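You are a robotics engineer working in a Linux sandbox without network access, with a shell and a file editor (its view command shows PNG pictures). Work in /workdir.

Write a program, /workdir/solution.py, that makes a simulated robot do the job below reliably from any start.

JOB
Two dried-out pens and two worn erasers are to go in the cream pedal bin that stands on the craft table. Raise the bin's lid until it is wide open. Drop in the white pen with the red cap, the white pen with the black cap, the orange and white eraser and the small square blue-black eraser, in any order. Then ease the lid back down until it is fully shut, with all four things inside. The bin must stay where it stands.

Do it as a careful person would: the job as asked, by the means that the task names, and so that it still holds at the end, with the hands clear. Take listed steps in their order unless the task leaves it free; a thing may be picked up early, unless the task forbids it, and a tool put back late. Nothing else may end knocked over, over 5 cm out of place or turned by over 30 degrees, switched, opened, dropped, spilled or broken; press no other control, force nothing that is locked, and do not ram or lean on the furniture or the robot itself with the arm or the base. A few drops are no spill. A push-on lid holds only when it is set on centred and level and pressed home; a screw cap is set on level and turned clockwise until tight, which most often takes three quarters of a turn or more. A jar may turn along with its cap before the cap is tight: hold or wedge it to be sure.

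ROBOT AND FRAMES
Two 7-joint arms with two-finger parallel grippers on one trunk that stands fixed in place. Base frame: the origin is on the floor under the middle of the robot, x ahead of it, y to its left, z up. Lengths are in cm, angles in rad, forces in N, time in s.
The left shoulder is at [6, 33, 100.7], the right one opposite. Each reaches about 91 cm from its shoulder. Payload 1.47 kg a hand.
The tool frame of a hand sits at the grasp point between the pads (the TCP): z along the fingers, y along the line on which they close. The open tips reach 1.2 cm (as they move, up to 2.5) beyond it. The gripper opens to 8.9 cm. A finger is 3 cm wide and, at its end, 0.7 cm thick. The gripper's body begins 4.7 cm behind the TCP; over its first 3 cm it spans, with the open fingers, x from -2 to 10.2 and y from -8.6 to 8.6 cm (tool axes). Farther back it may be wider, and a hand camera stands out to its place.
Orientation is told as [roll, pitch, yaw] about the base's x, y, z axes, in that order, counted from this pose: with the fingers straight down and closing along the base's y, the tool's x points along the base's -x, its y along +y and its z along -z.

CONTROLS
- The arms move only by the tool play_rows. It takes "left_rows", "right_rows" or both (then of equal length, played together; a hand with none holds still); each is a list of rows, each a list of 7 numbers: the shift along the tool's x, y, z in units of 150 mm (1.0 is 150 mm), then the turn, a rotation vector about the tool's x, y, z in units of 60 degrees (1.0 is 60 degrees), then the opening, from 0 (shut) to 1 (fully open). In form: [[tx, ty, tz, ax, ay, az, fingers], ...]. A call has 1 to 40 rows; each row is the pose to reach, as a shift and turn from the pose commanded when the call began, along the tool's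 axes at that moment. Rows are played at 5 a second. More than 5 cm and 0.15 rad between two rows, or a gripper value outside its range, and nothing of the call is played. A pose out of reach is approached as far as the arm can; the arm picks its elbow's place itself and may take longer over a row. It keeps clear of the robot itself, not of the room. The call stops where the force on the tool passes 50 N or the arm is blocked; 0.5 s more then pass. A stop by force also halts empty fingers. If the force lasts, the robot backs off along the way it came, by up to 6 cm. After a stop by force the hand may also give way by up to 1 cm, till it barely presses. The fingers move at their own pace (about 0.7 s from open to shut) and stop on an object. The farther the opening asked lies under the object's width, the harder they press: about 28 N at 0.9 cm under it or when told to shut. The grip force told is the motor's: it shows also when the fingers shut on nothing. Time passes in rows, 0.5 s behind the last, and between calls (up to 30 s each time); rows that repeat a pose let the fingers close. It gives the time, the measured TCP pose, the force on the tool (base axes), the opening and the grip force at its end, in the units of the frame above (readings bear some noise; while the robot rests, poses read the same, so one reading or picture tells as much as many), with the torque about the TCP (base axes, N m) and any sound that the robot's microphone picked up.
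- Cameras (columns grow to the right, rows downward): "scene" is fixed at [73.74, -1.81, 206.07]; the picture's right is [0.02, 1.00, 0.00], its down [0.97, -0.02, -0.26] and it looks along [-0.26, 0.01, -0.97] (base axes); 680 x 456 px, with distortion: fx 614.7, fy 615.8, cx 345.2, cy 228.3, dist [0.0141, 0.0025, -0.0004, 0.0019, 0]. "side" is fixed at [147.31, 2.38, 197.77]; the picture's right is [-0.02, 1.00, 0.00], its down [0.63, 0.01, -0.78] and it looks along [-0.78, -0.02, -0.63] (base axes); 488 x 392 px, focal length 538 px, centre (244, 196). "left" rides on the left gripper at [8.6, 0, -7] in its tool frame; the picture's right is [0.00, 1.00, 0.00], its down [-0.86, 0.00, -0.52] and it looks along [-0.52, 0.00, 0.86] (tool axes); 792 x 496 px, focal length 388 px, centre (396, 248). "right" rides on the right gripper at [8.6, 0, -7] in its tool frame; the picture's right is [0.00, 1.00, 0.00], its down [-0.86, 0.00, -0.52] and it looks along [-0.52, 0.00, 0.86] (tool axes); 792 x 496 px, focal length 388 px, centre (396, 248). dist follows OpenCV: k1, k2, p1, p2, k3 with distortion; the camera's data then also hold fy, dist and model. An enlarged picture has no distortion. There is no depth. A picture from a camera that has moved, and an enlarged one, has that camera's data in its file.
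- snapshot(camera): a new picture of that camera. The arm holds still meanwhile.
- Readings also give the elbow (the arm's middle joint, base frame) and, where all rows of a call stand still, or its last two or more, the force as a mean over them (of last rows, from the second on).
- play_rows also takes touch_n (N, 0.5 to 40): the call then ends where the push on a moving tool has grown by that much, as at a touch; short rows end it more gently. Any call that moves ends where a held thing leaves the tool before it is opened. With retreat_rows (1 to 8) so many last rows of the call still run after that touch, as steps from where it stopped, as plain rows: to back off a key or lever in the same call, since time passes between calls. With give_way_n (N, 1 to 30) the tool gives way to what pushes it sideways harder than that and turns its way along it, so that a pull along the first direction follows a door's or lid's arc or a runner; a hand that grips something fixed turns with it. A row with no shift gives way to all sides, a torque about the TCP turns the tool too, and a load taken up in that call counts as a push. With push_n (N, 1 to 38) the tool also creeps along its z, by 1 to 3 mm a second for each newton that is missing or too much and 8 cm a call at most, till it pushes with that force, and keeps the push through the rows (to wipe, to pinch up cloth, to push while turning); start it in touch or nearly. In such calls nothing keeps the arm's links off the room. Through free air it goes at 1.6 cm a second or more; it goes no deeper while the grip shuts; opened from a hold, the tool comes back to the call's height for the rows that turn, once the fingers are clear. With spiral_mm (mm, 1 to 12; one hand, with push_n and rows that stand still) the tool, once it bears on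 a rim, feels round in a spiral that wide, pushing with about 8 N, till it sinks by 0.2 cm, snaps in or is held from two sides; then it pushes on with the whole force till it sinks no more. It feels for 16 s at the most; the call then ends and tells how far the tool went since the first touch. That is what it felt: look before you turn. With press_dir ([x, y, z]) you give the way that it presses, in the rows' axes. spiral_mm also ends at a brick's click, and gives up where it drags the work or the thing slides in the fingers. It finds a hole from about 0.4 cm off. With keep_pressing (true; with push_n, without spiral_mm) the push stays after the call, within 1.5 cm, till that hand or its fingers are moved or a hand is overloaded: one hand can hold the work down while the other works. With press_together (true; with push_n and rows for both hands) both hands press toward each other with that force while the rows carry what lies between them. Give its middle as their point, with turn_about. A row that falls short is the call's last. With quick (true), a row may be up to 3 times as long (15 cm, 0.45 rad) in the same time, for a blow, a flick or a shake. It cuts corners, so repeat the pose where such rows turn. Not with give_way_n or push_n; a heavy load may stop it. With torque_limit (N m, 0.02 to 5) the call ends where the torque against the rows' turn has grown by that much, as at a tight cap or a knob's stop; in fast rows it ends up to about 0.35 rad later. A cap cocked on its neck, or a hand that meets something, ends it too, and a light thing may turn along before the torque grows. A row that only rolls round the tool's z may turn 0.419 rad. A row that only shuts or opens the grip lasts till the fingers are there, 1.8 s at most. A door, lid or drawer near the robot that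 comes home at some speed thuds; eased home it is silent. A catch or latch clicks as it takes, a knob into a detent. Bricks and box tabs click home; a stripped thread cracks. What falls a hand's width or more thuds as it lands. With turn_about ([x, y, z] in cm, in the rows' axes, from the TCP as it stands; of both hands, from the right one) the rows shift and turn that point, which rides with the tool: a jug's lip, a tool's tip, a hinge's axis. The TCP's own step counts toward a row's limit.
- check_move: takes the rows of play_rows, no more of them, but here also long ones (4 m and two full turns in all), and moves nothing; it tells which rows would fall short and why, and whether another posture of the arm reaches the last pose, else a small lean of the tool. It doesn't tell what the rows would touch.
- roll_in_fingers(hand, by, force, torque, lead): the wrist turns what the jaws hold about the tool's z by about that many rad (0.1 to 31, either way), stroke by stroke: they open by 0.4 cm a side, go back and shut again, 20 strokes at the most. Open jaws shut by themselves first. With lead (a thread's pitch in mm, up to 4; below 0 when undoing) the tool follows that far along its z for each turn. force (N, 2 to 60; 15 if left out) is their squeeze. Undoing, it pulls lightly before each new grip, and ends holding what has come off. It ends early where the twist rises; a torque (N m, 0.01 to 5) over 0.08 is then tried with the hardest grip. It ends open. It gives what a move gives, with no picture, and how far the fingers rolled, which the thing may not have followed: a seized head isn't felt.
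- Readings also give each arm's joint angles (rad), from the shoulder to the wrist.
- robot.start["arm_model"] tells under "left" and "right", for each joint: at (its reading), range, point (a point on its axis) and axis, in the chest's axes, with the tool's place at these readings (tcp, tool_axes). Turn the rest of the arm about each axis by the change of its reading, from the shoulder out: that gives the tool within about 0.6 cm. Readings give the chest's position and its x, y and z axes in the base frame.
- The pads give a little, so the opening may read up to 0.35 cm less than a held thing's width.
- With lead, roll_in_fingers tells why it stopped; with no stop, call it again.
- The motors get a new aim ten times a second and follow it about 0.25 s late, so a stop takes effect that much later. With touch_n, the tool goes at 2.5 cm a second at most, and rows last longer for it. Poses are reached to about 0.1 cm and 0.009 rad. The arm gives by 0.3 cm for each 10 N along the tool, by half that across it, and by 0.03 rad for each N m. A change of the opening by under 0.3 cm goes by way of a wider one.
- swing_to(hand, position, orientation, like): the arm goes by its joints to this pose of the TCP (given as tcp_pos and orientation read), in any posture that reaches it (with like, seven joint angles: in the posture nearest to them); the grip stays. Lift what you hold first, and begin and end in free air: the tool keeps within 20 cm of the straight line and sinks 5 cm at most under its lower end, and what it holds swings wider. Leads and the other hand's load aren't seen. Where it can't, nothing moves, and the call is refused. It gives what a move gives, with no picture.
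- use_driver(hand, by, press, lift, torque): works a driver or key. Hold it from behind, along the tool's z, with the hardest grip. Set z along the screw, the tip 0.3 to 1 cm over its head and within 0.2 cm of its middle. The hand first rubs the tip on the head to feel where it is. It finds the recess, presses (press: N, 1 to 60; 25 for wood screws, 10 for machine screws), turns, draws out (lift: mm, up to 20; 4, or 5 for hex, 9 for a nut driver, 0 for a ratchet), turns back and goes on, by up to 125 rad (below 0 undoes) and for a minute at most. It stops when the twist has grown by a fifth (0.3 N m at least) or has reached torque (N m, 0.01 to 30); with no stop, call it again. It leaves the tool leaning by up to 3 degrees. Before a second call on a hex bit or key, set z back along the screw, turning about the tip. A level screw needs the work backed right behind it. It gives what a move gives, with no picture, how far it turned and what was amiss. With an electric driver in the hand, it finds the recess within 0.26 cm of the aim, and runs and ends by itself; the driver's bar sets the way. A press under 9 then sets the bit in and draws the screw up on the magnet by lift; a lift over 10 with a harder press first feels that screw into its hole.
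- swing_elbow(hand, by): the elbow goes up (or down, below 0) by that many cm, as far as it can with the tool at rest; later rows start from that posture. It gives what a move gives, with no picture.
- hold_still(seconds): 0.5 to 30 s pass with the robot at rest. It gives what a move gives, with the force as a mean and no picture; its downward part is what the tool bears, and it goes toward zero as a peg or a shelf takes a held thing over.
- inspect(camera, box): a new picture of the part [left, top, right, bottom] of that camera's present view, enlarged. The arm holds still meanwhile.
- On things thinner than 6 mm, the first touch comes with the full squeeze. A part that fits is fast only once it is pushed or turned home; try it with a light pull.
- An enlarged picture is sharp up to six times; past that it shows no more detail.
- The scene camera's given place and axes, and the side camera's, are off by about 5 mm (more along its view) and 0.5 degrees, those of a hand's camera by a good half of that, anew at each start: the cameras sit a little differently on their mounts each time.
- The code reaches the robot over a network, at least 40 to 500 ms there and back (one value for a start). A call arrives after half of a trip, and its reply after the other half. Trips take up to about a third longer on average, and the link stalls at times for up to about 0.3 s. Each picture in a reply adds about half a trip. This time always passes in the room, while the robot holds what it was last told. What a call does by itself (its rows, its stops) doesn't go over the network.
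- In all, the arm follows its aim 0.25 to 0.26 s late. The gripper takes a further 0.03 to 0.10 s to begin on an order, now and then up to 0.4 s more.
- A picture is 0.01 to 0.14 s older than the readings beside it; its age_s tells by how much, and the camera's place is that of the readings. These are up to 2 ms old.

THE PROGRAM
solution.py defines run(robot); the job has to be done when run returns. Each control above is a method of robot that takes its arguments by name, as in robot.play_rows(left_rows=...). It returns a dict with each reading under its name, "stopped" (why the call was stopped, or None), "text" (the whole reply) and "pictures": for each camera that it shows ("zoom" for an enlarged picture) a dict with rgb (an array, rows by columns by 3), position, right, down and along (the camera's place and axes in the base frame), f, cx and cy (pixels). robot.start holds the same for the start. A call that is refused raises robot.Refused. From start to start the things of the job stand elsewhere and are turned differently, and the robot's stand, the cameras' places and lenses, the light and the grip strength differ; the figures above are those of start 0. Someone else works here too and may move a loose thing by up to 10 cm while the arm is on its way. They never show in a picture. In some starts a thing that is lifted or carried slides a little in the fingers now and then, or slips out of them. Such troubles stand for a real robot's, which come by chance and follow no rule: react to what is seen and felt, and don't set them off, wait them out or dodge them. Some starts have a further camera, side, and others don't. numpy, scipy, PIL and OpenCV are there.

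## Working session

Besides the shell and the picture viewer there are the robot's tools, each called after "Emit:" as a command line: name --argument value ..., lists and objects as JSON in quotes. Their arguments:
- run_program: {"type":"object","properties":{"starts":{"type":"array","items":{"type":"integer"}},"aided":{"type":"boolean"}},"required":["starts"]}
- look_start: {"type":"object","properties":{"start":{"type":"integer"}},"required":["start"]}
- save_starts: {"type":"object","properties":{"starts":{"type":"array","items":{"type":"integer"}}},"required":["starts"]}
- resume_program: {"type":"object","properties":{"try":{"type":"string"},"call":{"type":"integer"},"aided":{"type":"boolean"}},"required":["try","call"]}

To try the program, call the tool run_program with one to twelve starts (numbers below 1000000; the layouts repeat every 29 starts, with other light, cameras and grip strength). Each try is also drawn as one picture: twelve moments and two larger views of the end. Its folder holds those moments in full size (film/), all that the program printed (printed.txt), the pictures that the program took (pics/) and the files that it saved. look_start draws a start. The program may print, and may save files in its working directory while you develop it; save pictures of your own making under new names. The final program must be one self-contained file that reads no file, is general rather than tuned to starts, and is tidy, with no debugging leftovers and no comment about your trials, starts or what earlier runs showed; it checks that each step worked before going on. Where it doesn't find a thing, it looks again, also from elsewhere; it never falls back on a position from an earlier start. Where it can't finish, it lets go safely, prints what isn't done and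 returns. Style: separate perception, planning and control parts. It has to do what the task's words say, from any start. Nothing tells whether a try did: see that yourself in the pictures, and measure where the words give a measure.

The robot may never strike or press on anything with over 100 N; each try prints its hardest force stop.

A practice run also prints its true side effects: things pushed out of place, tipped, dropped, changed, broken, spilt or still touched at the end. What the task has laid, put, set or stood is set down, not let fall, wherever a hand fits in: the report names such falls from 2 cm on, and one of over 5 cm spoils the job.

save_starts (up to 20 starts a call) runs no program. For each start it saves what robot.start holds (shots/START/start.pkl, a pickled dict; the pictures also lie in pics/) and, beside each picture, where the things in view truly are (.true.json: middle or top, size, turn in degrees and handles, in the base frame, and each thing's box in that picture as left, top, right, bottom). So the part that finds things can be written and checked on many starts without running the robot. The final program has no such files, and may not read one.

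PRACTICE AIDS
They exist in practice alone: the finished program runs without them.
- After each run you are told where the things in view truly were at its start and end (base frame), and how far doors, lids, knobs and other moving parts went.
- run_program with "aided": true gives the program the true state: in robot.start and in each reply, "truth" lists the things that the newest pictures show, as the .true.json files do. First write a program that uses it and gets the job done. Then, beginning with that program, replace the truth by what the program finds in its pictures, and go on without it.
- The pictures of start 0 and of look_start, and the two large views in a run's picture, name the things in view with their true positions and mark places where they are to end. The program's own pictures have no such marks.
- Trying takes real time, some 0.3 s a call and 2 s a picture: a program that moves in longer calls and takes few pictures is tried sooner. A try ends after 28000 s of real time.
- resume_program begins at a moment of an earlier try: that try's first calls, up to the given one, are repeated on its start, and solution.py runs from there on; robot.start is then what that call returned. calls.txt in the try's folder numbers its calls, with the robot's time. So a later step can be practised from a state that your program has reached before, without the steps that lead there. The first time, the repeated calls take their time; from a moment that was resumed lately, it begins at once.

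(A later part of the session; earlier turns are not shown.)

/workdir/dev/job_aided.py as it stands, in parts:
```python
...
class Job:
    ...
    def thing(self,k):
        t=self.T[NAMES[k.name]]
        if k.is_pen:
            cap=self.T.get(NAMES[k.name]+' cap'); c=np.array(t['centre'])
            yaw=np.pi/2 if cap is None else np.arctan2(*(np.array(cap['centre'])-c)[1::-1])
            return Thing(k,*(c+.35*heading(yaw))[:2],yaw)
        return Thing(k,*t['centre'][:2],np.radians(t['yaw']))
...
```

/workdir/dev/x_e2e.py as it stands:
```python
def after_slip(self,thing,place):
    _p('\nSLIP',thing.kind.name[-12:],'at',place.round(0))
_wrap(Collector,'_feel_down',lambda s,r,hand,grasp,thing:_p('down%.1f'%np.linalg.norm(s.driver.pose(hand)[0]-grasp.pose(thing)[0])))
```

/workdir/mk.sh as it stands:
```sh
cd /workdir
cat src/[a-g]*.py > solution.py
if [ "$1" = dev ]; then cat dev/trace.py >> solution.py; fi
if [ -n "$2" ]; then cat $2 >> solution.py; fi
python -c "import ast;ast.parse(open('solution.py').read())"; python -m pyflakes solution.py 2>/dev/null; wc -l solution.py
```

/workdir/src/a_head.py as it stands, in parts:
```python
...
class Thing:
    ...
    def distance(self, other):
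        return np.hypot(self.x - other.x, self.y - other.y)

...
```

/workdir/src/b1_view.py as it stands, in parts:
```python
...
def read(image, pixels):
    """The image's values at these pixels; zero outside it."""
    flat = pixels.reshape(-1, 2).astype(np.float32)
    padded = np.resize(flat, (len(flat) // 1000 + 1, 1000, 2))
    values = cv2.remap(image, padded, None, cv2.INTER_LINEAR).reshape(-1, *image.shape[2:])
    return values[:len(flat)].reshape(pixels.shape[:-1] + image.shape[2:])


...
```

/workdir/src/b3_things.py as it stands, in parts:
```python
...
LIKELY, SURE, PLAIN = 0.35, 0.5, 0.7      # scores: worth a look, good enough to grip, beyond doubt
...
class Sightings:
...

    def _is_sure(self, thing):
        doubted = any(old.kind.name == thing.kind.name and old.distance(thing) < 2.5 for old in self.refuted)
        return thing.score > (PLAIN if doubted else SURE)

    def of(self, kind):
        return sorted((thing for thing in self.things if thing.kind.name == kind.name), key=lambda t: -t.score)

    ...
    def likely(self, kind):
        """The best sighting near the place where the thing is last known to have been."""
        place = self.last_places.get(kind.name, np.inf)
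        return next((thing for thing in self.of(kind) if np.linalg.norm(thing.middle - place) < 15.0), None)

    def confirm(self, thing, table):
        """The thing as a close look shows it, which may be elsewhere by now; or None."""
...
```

Emit:
run_program --starts '[309,315,314,308,312,313,296,301]'

```text
start 309: the program ran to its end; ended at 427 s after 156 calls; force stops 0; side effects: none; picture: runs/046_start309/film.png
truly, at the start (base frame, cm): pedal bin lid middle [58.3, 7.2, 112.3], turned to -0.0 degrees (shut 0.0, open 94.0); eraser middle [67.9, 23.6, 76.6], turned 175.0 degrees; pedal bin middle [58.3, 7.1, 93.2], turned 178.0 degrees; navy eraser block middle [65.8, -30.3, 76.6], turned 62.0 degrees; black fine liner middle [57.1, -14.7, 76.6], turned 0.0 degrees; red fine liner middle [56.0, 36.4, 76.6], turned 0.0 degrees
truly, at the end (base frame, cm): pedal bin lid middle [58.3, 7.2, 112.3], turned to -0.0 degrees (shut 0.0, open 94.0); eraser middle [60.8, 7.3, 79.0], turned 178.0 degrees; pedal bin middle [58.3, 7.1, 93.2], turned 178.0 degrees; navy eraser block middle [62.0, 10.6, 79.0], turned -21.0 degrees; black fine liner middle [63.6, 0.0, 79.0], turned 124.0 degrees; red fine liner middle [63.4, 13.9, 79.0], turned -127.0 degrees
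truly, parts that move: pedal bin lid turns from 0 (shut) to 94 (open) degrees: -0 at the start, -0 to 94 on the way, -0 at the end; pedal turns from 0 (shut) to 6 (open) degrees: -0 at the start, -0 to -0 on the way, -0 at the end; stamping platform lid turns from 0 (shut) to 115 (open) degrees: -0.2 at the start, -0.2 to -0.2 on the way, -0.2 at the end; heat tool switch slides from 0 (shut) to 8 (open) mm: 0 at the start, 0 to 0 on the way, 0 at the end; stamp cleaner pump slides from 0 (shut) to 6 (open) mm: -0 at the start, -0 to -0 on the way, -0 at the end; seal press lever turns from 24 (shut) to 0 (open) degrees: 24 at the start, 24 to 24 on the way, 24 at the end
L(59,16) L(59,16) BIN 58.50 7.10 yaw 87.3 (+90: 177.3) n=6 
ARC right c1.0 0>94 t=75 seen 95 AFAR 
red ca t=93 (56.0 36.7 90 s1.00) 0.1/s0.99 0.1/s0.89 l c2.9 q0[0,0,0,0,0] w1.12 R1.1^121 g <thud> 
black  t=144 (57.5 -14.1 89 s0.89) 0.5/s0.79 0.5/s0.78 r c11.2 q0[0,-3,0,0,0] w1.14 R7.2^150 g <thud> 
orange t=224 (68.4 23.7 171 s0.86) 0.6/s0.84 0.7/s0.84 l c8.1 q0[7,0,0,0,0] w2.21 R1.0^118 g <thud> 
blue-b t=281 (66.2 -30.2 63 s0.89) 0.4/s0.92 0.3/s0.71 r c10.4 q0[0,0,0,0,0] w2.78 R7.3^143 g g <thud> 
ARC right c0.8 94>0 t=412 seen 0 Done: all four things are in the bin and its lid is shut.
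cpu 84 t 427

start 315: the program ran to its end; ended at 477 s after 144 calls; force stops 0; side effects: none; picture: runs/046_start315/film.png
truly, at the start (base frame, cm): pedal bin lid middle [56.8, -11.9, 112.3], turned to -0.0 degrees (shut 0.0, open 94.0); eraser middle [60.6, 29.9, 76.6], turned -30.0 degrees; pedal bin middle [56.8, -11.8, 93.2], turned 3.0 degrees; navy eraser block middle [68.5, -35.5, 76.6], turned 39.0 degrees; black fine liner middle [47.1, -34.7, 76.6], turned 0.0 degrees; red fine liner middle [46.0, 16.4, 76.6], turned 0.0 degrees
truly, at the end (base frame, cm): pedal bin lid middle [56.8, -11.9, 112.3], turned to -0.0 degrees (shut 0.0, open 94.0); eraser middle [62.1, -15.6, 79.5], turned 10.0 degrees; pedal bin middle [56.8, -11.8, 93.2], turned 3.0 degrees; navy eraser block middle [53.8, -5.4, 79.0], turned -44.0 degrees
truly, parts that move: pedal bin lid turns from 0 (shut) to 94 (open) degrees: -0 at the start, -0 to 94 on the way, -0 at the end; pedal turns from 0 (shut) to 6 (open) degrees: -0 at the start, -0 to -0 on the way, -0 at the end; stamping platform lid turns from 0 (shut) to 115 (open) degrees: -0.2 at the start, -0.2 to -0.2 on the way, -0.2 at the end; heat tool switch slides from 0 (shut) to 8 (open) mm: 0 at the start, 0 to 0 on the way, 0 at the end
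L(57,-20) L(57,-20) BIN 56.88 -11.96 yaw 273.0 (+90: 3.0) n=6 
ARC left c1.1 0>94 t=71 seen 95 AFAR 
red ca t=86 (46.2 17.1 89 s0.84) 0.4/s1.00 0.3/s0.93 l c10.1 q0[0,0,0,0,0] w1.11 R6.5^120 g <thud> 
black  t=178 (47.4 -34.3 89 s1.00) 0.2/s0.94 0.3/s0.96 r c2.2 q0[0,0,0,0,0] w1.15 R0.7^119 g <thud> 
orange t=232 (60.9 30.0 -21 s0.93) 0.3/s1.00 0.4/s1.00 l c11.4 q0[0,0,0,0,0] w2.21 R5.8^144 g <thud> 
blue-b t=313 (68.7 -35.6 38 s0.52) 0.0/s0.90 0.0/s0.89 r c2.3 q0[0,0,0,0,0] NOGRIP AFAR 
blue-b t=351 (73.4 -33.2 35 s0.88) (73.9 -31.7 35 s0.90) (73.9 -31.7 36 s0.86) r c3.0 q0[0,4,0,0,0] w2.80 R0.6^119 g <thud> 
ARC left c0.8 94>0 t=461 seen 0 Done: all four things are in the bin and its lid is shut.
cpu 130 t 476

start 314: the program ran to its end; ended at 421 s after 148 calls; force stops 0; side effects: none; picture: runs/046_start314/film.png
truly, at the start (base frame, cm): pedal bin lid middle [45.8, 5.9, 112.3], turned to -0.0 degrees (shut 0.0, open 94.0); eraser middle [45.4, 42.7, 76.6], turned 13.0 degrees; pedal bin middle [45.8, 5.8, 93.2], turned -161.0 degrees; navy eraser block middle [45.5, -35.2, 76.6], turned -143.0 degrees; black fine liner middle [37.1, -19.7, 76.6], turned 0.0 degrees; red fine liner middle [36.0, 31.4, 76.6], turned 0.0 degrees
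truly, at the end (base frame, cm): pedal bin lid middle [45.8, 5.9, 112.3], turned to -0.0 degrees (shut 0.0, open 94.0); eraser middle [46.9, 8.1, 79.0], turned -42.0 degrees; pedal bin middle [45.8, 5.8, 93.2], turned -161.0 degrees; navy eraser block middle [45.4, 7.0, 80.1], turned 81.0 degrees; black fine liner middle [49.8, 10.3, 79.0], turned 12.0 degrees; red fine liner middle [45.6, 5.4, 79.0], turned 48.0 degrees
truly, parts that move: pedal bin lid turns from 0 (shut) to 94 (open) degrees: -0 at the start, -0 to 94 on the way, -0 at the end; pedal turns from 0 (shut) to 6 (open) degrees: -0 at the start, -0 to -0 on the way, -0 at the end; heat tool switch slides from 0 (shut) to 8 (open) mm: 0 at the start, 0 to 0 on the way, 0 at the end; stamp cleaner pump slides from 0 (shut) to 6 (open) mm: -0 at the start, -0 to -0 on the way, -0 at the end; stamping platform lid turns from 0 (shut) to 115 (open) degrees: -0.2 at the start, -0.2 to -0.2 on the way, -0.2 at the end; seal press lever turns from 24 (shut) to 0 (open) degrees: 24 at the start, 24 to 24 on the way, 24 at the end
L(43,14) L(43,14) BIN 45.78 5.78 yaw 109.3 (+90: -160.7) n=6 
ARC right c1.1 0>94 t=65 seen 94 AFAR 
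red ca t=82 (35.9 31.9 90 s1.00) 0.1/s0.94 0.1/s0.86 l c2.8 q0[0,0,0,0,0] w1.13 R0.9^120 g <thud> 
black  t=141 (37.3 -19.2 89 s1.00) 0.1/s0.94 0.1/s0.95 r c6.8 q0[0,0,0,-1,0] w1.11 R3.9^125 g <thud> 
orange t=214 (45.6 43.1 14 s1.00) 0.4/s1.00 0.4/s1.00 l c3.1 q0[0,1,0,0,0] w2.20 R0.7^118 g <thud> 
blue-b t=268 (45.6 -35.2 38 s0.85) 0.1/s0.71 0.2/s0.86 r c6.7 q1[0,0,0,0,0] w2.81 R4.3^128 g g <thud> 
ARC right c0.7 94>0 t=407 seen 0 Done: all four things are in the bin and its lid is shut.
cpu 118 t 420

start 308: the program ran to its end; ended at 433 s after 149 calls; force stops 0; side effects: none; picture: runs/046_start308/film.png
truly, at the start (base frame, cm): pedal bin lid middle [48.4, -0.9, 112.3], turned to -0.0 degrees (shut 0.0, open 94.0); eraser middle [47.6, 40.0, 76.6], turned -116.0 degrees; pedal bin middle [48.4, -0.8, 93.2], turned -8.0 degrees; navy eraser block middle [41.8, -42.5, 76.6], turned 84.0 degrees; black fine liner middle [37.1, -24.7, 76.6], turned 0.0 degrees; red fine liner middle [36.0, 26.4, 76.6], turned 0.0 degrees
truly, at the end (base frame, cm): pedal bin lid middle [48.4, -0.9, 112.3], turned to -0.0 degrees (shut 0.0, open 94.0); eraser middle [49.7, -3.5, 79.5], turned -92.0 degrees; pedal bin middle [48.4, -0.8, 93.2], turned -8.0 degrees; navy eraser block middle [41.2, 0.9, 79.0], turned 70.0 degrees; black fine liner middle [43.6, -3.4, 79.0], turned 156.0 degrees; red fine liner middle [50.7, 1.6, 79.0], turned 61.0 degrees
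truly, parts that move: pedal bin lid turns from 0 (shut) to 94 (open) degrees: -0 at the start, -0 to 94 on the way, -0 at the end; pedal turns from 0 (shut) to 6 (open) degrees: -0 at the start, -0 to -0 on the way, -0 at the end; stamping platform lid turns from 0 (shut) to 115 (open) degrees: -0.2 at the start, -0.2 to -0.2 on the way, -0.2 at the end; heat tool switch slides from 0 (shut) to 8 (open) mm: 0 at the start, 0 to 0 on the way, 0 at the end; stamp cleaner pump slides from 0 (shut) to 6 (open) mm: -0 at the start, -0 to -0 on the way, -0 at the end
L(48,-9) L(48,-9) L(48,-9) BIN 48.46 -0.93 yaw 266.5 (+90: -3.5) n=7 
ARC left c1.0 0>94 t=72 seen 94 AFAR 
red ca t=93 (36.2 26.6 90 s1.00) 0.3/s0.96 0.3/s0.79 l c6.8 q0[0,0,0,0,0] w1.14 R3.7^121 g g <thud> 
black  t=177 (37.2 -24.1 89 s1.00) 0.5/s0.94 0.6/s0.97 r c2.7 q0[0,0,0,0,0] w1.12 R0.7^118 g <thud> 
orange t=222 (47.9 40.4 -117 s0.75) 0.8/s1.00 0.8/s1.00 l c7.9 q0[0,0,1,0,0] w2.21 R4.6^142 g g <thud> 
blue-b t=313 (42.0 -42.3 -5 s0.68) 0.3/s0.93 0.2/s0.87 r c2.2 q1[0,0,0,0,0] w2.79 R0.6^119 g <thud> 
ARC left c0.7 94>0 t=419 seen 0 Done: all four things are in the bin and its lid is shut.
cpu 115 t 432

start 312: the program ran to its end; ended at 452 s after 159 calls; force stops 0; side effects: none; picture: runs/046_start312/film.png
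truly, at the start (base frame, cm): pedal bin lid middle [43.6, 4.9, 112.3], turned to -0.0 degrees (shut 0.0, open 94.0); eraser middle [43.7, 28.8, 76.6], turned -151.0 degrees; pedal bin middle [43.6, 4.8, 93.2], turned 178.0 degrees; navy eraser block middle [49.7, -33.6, 76.6], turned -78.0 degrees; black fine liner middle [37.1, -19.7, 76.6], turned 0.0 degrees; red fine liner middle [36.0, 31.4, 76.6], turned 0.0 degrees
truly, at the end (base frame, cm): pedal bin lid middle [43.6, 4.9, 112.3], turned to -0.0 degrees (shut 0.0, open 94.0); eraser middle [47.8, 8.1, 79.0], turned -68.0 degrees; pedal bin middle [43.6, 4.8, 93.2], turned 178.0 degrees; navy eraser block middle [44.3, 6.8, 79.6], turned -40.0 degrees; black fine liner middle [44.6, 5.0, 79.0], turned -130.0 degrees; red fine liner middle [37.0, -0.5, 79.0], turned -141.0 degrees
truly, parts that move: pedal bin lid turns from 0 (shut) to 94 (open) degrees: -0 at the start, -0 to 94 on the way, -0 at the end; pedal turns from 0 (shut) to 6 (open) degrees: -0 at the start, -0 to -0 on the way, -0 at the end; stamping platform lid turns from 0 (shut) to 115 (open) degrees: -0.2 at the start, -0.2 to -0.2 on the way, -0.2 at the end; heat tool switch slides from 0 (shut) to 8 (open) mm: 0 at the start, 0 to 0 on the way, 0 at the end; stamp cleaner pump slides from 0 (shut) to 6 (open) mm: -0 at the start, -0 to -0 on the way, -0 at the end; seal press lever turns from 24 (shut) to 0 (open) degrees: 24 at the start, 24 to 24 on the way, 24 at the end; tag punch lever turns from 24 (shut) to 0 (open) degrees: 24 at the start, 24 to 24 on the way, 24 at the end
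L(44,13) L(44,13) BIN 43.68 4.73 yaw 88.0 (+90: 178.0) n=6 
ARC right c0.9 0>94 t=62 seen 94 AFAR 
red ca t=83 (36.2 31.4 90 s1.00) 0.4/s0.92 0.6/s0.68 l c3.5 q0[0,0,3,0,0] w1.25 R0.7^121 g g <thud> 
black  t=148 (37.1 -19.1 90 s0.97) 0.2/s0.98 0.3/s0.94 r c9.1 q0[0,0,0,0,0] w1.13 R5.7^146 g g g g <thud> 
orange t=240 (44.0 29.0 -151 s1.00) 0.7/s1.00 0.7/s0.99 l c2.2 q0[0,0,0,0,0] w2.20 R0.6^118 g <thud> 
blue-b t=292 (49.8 -33.6 12 s0.90) 0.2/s0.66 0.3/s0.62 r c7.2 q1[0,0,0,0,0] w2.80 R3.8^136 g g <thud> 
ARC right c0.9 94>0 t=434 seen 0 Done: all four things are in the bin and its lid is shut.
cpu 137 t 452

start 313: the program ran to its end; ended at 409 s after 135 calls; force stops 0; side effects: none; picture: runs/046_start313/film.png
truly, at the start (base frame, cm): pedal bin lid middle [52.9, -1.3, 112.3], turned to -0.0 degrees (shut 0.0, open 94.0); eraser middle [46.9, 16.5, 76.6], turned 110.0 degrees; pedal bin middle [52.9, -1.2, 93.2], turned -2.0 degrees; navy eraser block middle [36.7, -37.0, 76.6], turned -71.0 degrees; black fine liner middle [37.1, -24.7, 76.6], turned 0.0 degrees; red fine liner middle [36.0, 26.4, 76.6], turned 0.0 degrees
truly, at the end (base frame, cm): pedal bin lid middle [52.9, -1.3, 112.3], turned to -0.0 degrees (shut 0.0, open 94.0); eraser middle [47.7, -5.3, 79.0], turned 0.0 degrees; pedal bin middle [52.9, -1.2, 93.2], turned -2.0 degrees; navy eraser block middle [53.2, -1.4, 79.0], turned 72.0 degrees; black fine liner middle [57.3, 5.4, 79.7], turned -129.0 degrees; red fine liner middle [58.9, -1.5, 79.0], turned 155.0 degrees
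truly, parts that move: pedal bin lid turns from 0 (shut) to 94 (open) degrees: -0 at the start, -0 to 94 on the way, -0 at the end; pedal turns from 0 (shut) to 6 (open) degrees: -0 at the start, -0 to -0 on the way, -0 at the end; stamping platform lid turns from 0 (shut) to 115 (open) degrees: -0.2 at the start, -0.2 to -0.2 on the way, -0.2 at the end; heat tool switch slides from 0 (shut) to 8 (open) mm: 0 at the start, 0 to 0 on the way, 0 at the end; stamp cleaner pump slides from 0 (shut) to 6 (open) mm: -0 at the start, -0 to -0 on the way, -0 at the end
L(53,-10) L(53,-10) BIN 52.82 -1.14 yaw 268.5 (+90: -1.5) n=6 
ARC left c0.9 0>94 t=65 seen 95 AFAR 
red ca t=79 (35.8 26.8 90 s1.00) 0.3/s0.90 0.3/s0.87 l c6.0 q0[0,0,0,0,0] w1.10 R3.1^121 g <thud> 
black  t=154 (36.8 -24.3 90 s1.00) 0.4/s1.00 0.4/s1.00 r c2.5 q0[0,0,0,0,0] w1.10 R0.6^119 g <thud> 
orange t=202 (46.8 16.7 108 s1.00) 0.4/s1.00 0.3/s0.90 l c6.9 q0[0,-3,0,0,0] w2.21 R2.7^119 g g <thud> 
blue-b t=282 (36.8 -37.0 19 s0.82) 0.4/s0.90 0.3/s0.75 r c3.0 q1[0,0,0,0,0] w2.79 R0.7^118 g <thud> 
ARC left c0.7 94>0 t=392 seen 0 Done: all four things are in the bin and its lid is shut.
cpu 98 t 409

start 296: the program ran to its end; ended at 418 s after 139 calls; force stops 0; side effects: none; picture: runs/046_start296/film.png
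truly, at the start (base frame, cm): pedal bin lid middle [50.8, -4.8, 112.3], turned to -0.0 degrees (shut 0.0, open 94.0); eraser middle [32.0, -0.7, 76.6], turned 151.0 degrees; pedal bin middle [50.8, -4.7, 93.2], turned 9.0 degrees; navy eraser block middle [42.8, -28.7, 76.6], turned -174.0 degrees; black fine liner middle [37.1, -29.7, 76.6], turned 0.0 degrees; red fine liner middle [36.0, 21.4, 76.6], turned 0.0 degrees
truly, at the end (base frame, cm): pedal bin lid middle [50.8, -4.8, 112.3], turned to -0.0 degrees (shut 0.0, open 94.0); eraser middle [47.9, -10.9, 79.0], turned -71.0 degrees; pedal bin middle [50.8, -4.7, 93.2], turned 9.0 degrees; navy eraser block middle [50.9, -4.6, 79.0], turned -124.0 degrees; black fine liner middle [52.7, 2.4, 79.0], turned 69.0 degrees; red fine liner middle [51.7, -1.5, 79.0], turned -117.0 degrees
truly, parts that move: pedal bin lid turns from 0 (shut) to 94 (open) degrees: -0 at the start, -0 to 94 on the way, -0 at the end; pedal turns from 0 (shut) to 6 (open) degrees: -0 at the start, -0 to -0 on the way, -0 at the end; stamping platform lid turns from 0 (shut) to 115 (open) degrees: -0.2 at the start, -0.2 to -0.2 on the way, -0.2 at the end; heat tool switch slides from 0 (shut) to 8 (open) mm: 0 at the start, 0 to 0 on the way, 0 at the end; stamp cleaner pump slides from 0 (shut) to 6 (open) mm: -0 at the start, -0 to -0 on the way, -0 at the end
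L(52,-13) L(52,-13) BIN 50.67 -4.71 yaw 279.1 (+90: 9.1) n=6 
ARC left c1.1 0>94 t=61 seen 94 AFAR 
red ca t=76 (36.1 21.5 90 s1.00) 0.1/s1.00 0.1/s1.00 l c9.4 q0[0,0,0,0,0] w1.07 R5.7^147 g <thud> 
black  t=167 (37.2 -29.2 89 s1.00) 0.6/s0.69 0.6/s0.53 r c5.4 q0[0,-4,-5,0,0] w1.15 R1.0^120 g <thud> 
orange t=227 (32.0 -0.5 144 s0.71) 0.5/s0.89 0.6/s0.89 r c5.3 q0[0,-1,0,0,0] w2.19 R3.8^124 g <thud> 
blue-b t=298 (42.8 -28.5 6 s0.91) 0.4/s0.87 0.3/s0.89 r c2.4 q0[0,0,0,0,0] w2.80 R0.7^118 g <thud> 
ARC left c0.7 94>0 t=405 seen 0 Done: all four things are in the bin and its lid is shut.
cpu 125 t 418

start 301: the program ran to its end; ended at 417 s after 148 calls; force stops 0; side effects: none; picture: runs/046_start301/film.png
truly, at the start (base frame, cm): pedal bin lid middle [55.8, -14.5, 112.3], turned to -0.0 degrees (shut 0.0, open 94.0); eraser middle [46.2, 7.7, 76.6], turned 75.0 degrees; pedal bin middle [55.8, -14.4, 93.2], turned 9.0 degrees; navy eraser block middle [46.5, -45.1, 76.6], turned -165.0 degrees; black fine liner middle [37.1, -29.7, 76.6], turned 0.0 degrees; red fine liner middle [36.0, 21.4, 76.6], turned 0.0 degrees
truly, at the end (base frame, cm): pedal bin lid middle [55.8, -14.5, 112.3], turned to -0.0 degrees (shut 0.0, open 94.0); eraser middle [55.6, -14.4, 79.0], turned 112.0 degrees; pedal bin middle [55.8, -14.4, 93.2], turned 9.0 degrees; navy eraser block middle [56.4, -16.2, 80.1], turned 156.0 degrees; black fine liner middle [60.5, -11.1, 79.0], turned 57.0 degrees; red fine liner middle [50.4, -15.4, 79.0], turned 21.0 degrees
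truly, parts that move: pedal bin lid turns from 0 (shut) to 94 (open) degrees: -0 at the start, -0 to 94 on the way, -0 at the end; pedal turns from 0 (shut) to 6 (open) degrees: -0 at the start, -0 to -0 on the way, -0 at the end; stamp cleaner pump slides from 0 (shut) to 6 (open) mm: -0 at the start, -0 to -0 on the way, -0 at the end; heat tool switch slides from 0 (shut) to 8 (open) mm: 0 at the start, 0 to 0 on the way, 0 at the end; stamping platform lid turns from 0 (shut) to 115 (open) degrees: -0.2 at the start, -0.2 to -0.2 on the way, -0.2 at the end
L(57,-23) L(57,-23) BIN 55.87 -14.50 yaw 278.8 (+90: 8.8) n=6 
ARC right c0.8 0>94 t=59 seen 94 AFAR 
red ca t=72 (36.1 21.5 90 s1.00) 0.1/s1.00 0.1/s1.00 r c5.2 q0[0,0,0,0,0] w1.10 R2.9^119 g g <thud> 
black  t=157 (37.2 -29.2 89 s1.00) 0.3/s1.00 0.4/s0.99 r c2.3 q0[0,0,0,0,0] w1.15 R0.8^120 g <thud> 
orange t=208 (46.5 8.3 75 s0.98) 0.6/s1.00 0.6/s0.99 r c6.1 q1[0,-3,0,0,0] w6.19 R2.2^118 g g <thud> 
blue-b t=283 (46.5 -45.1 15 s0.72) 0.1/s0.72 0.1/s0.90 r c2.0 q1[0,0,0,0,0] w2.78 R0.5^118 g <thud> NOTRAVEL right 
ARC right c0.8 94>0 t=395 seen 0 Done: all four things are in the bin and its lid is shut.
cpu 92 t 416
```

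```bash
cd /workdir; python - <<'E'
def rep(f,a,b):
    s=open('src/'+f).read(); assert s.count(a)==1,(f,a); open('src/'+f,'w').write(s.replace(a,b))
rep('b3_things.py','''    def _is_sure(self, thing):
        doubted = any(old.kind.name == thing.kind.name and old.distance(thing) < 2.5 for old in self.refuted)
        return thing.score > (PLAIN if doubted else SURE)
''','''    def _doubts(self, thing):
        """How often a close look has not borne out a sighting at this place."""
        return sum(old.kind.name == thing.kind.name and old.distance(thing) < 2.5 for old in self.refuted)

    def _is_sure(self, thing):
        return thing.score > (PLAIN if self._doubts(thing) else SURE)
''')
rep('b3_things.py','''        return next((thing for thing in self.of(kind) if np.linalg.norm(thing.middle - place) < 15.0), None)
''','''        return next((thing for thing in self.of(kind)
                     if np.linalg.norm(thing.middle - place) < 15.0 and self._doubts(thing) < 2), None)
''')
E
mkdir -p dev/old/src_v9; cp src/* dev/old/src_v9/; ls -d runs/039_*; cat dev/x_slip.py dev/x_e2e.py > /tmp/x.py; sh mk.sh dev /tmp/x.py
```

```text
runs/039_start11
runs/039_start16
runs/039_start2
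runs/039_start20
runs/039_start22
runs/039_start25
runs/039_start4
runs/039_start7
2119 solution.py
```

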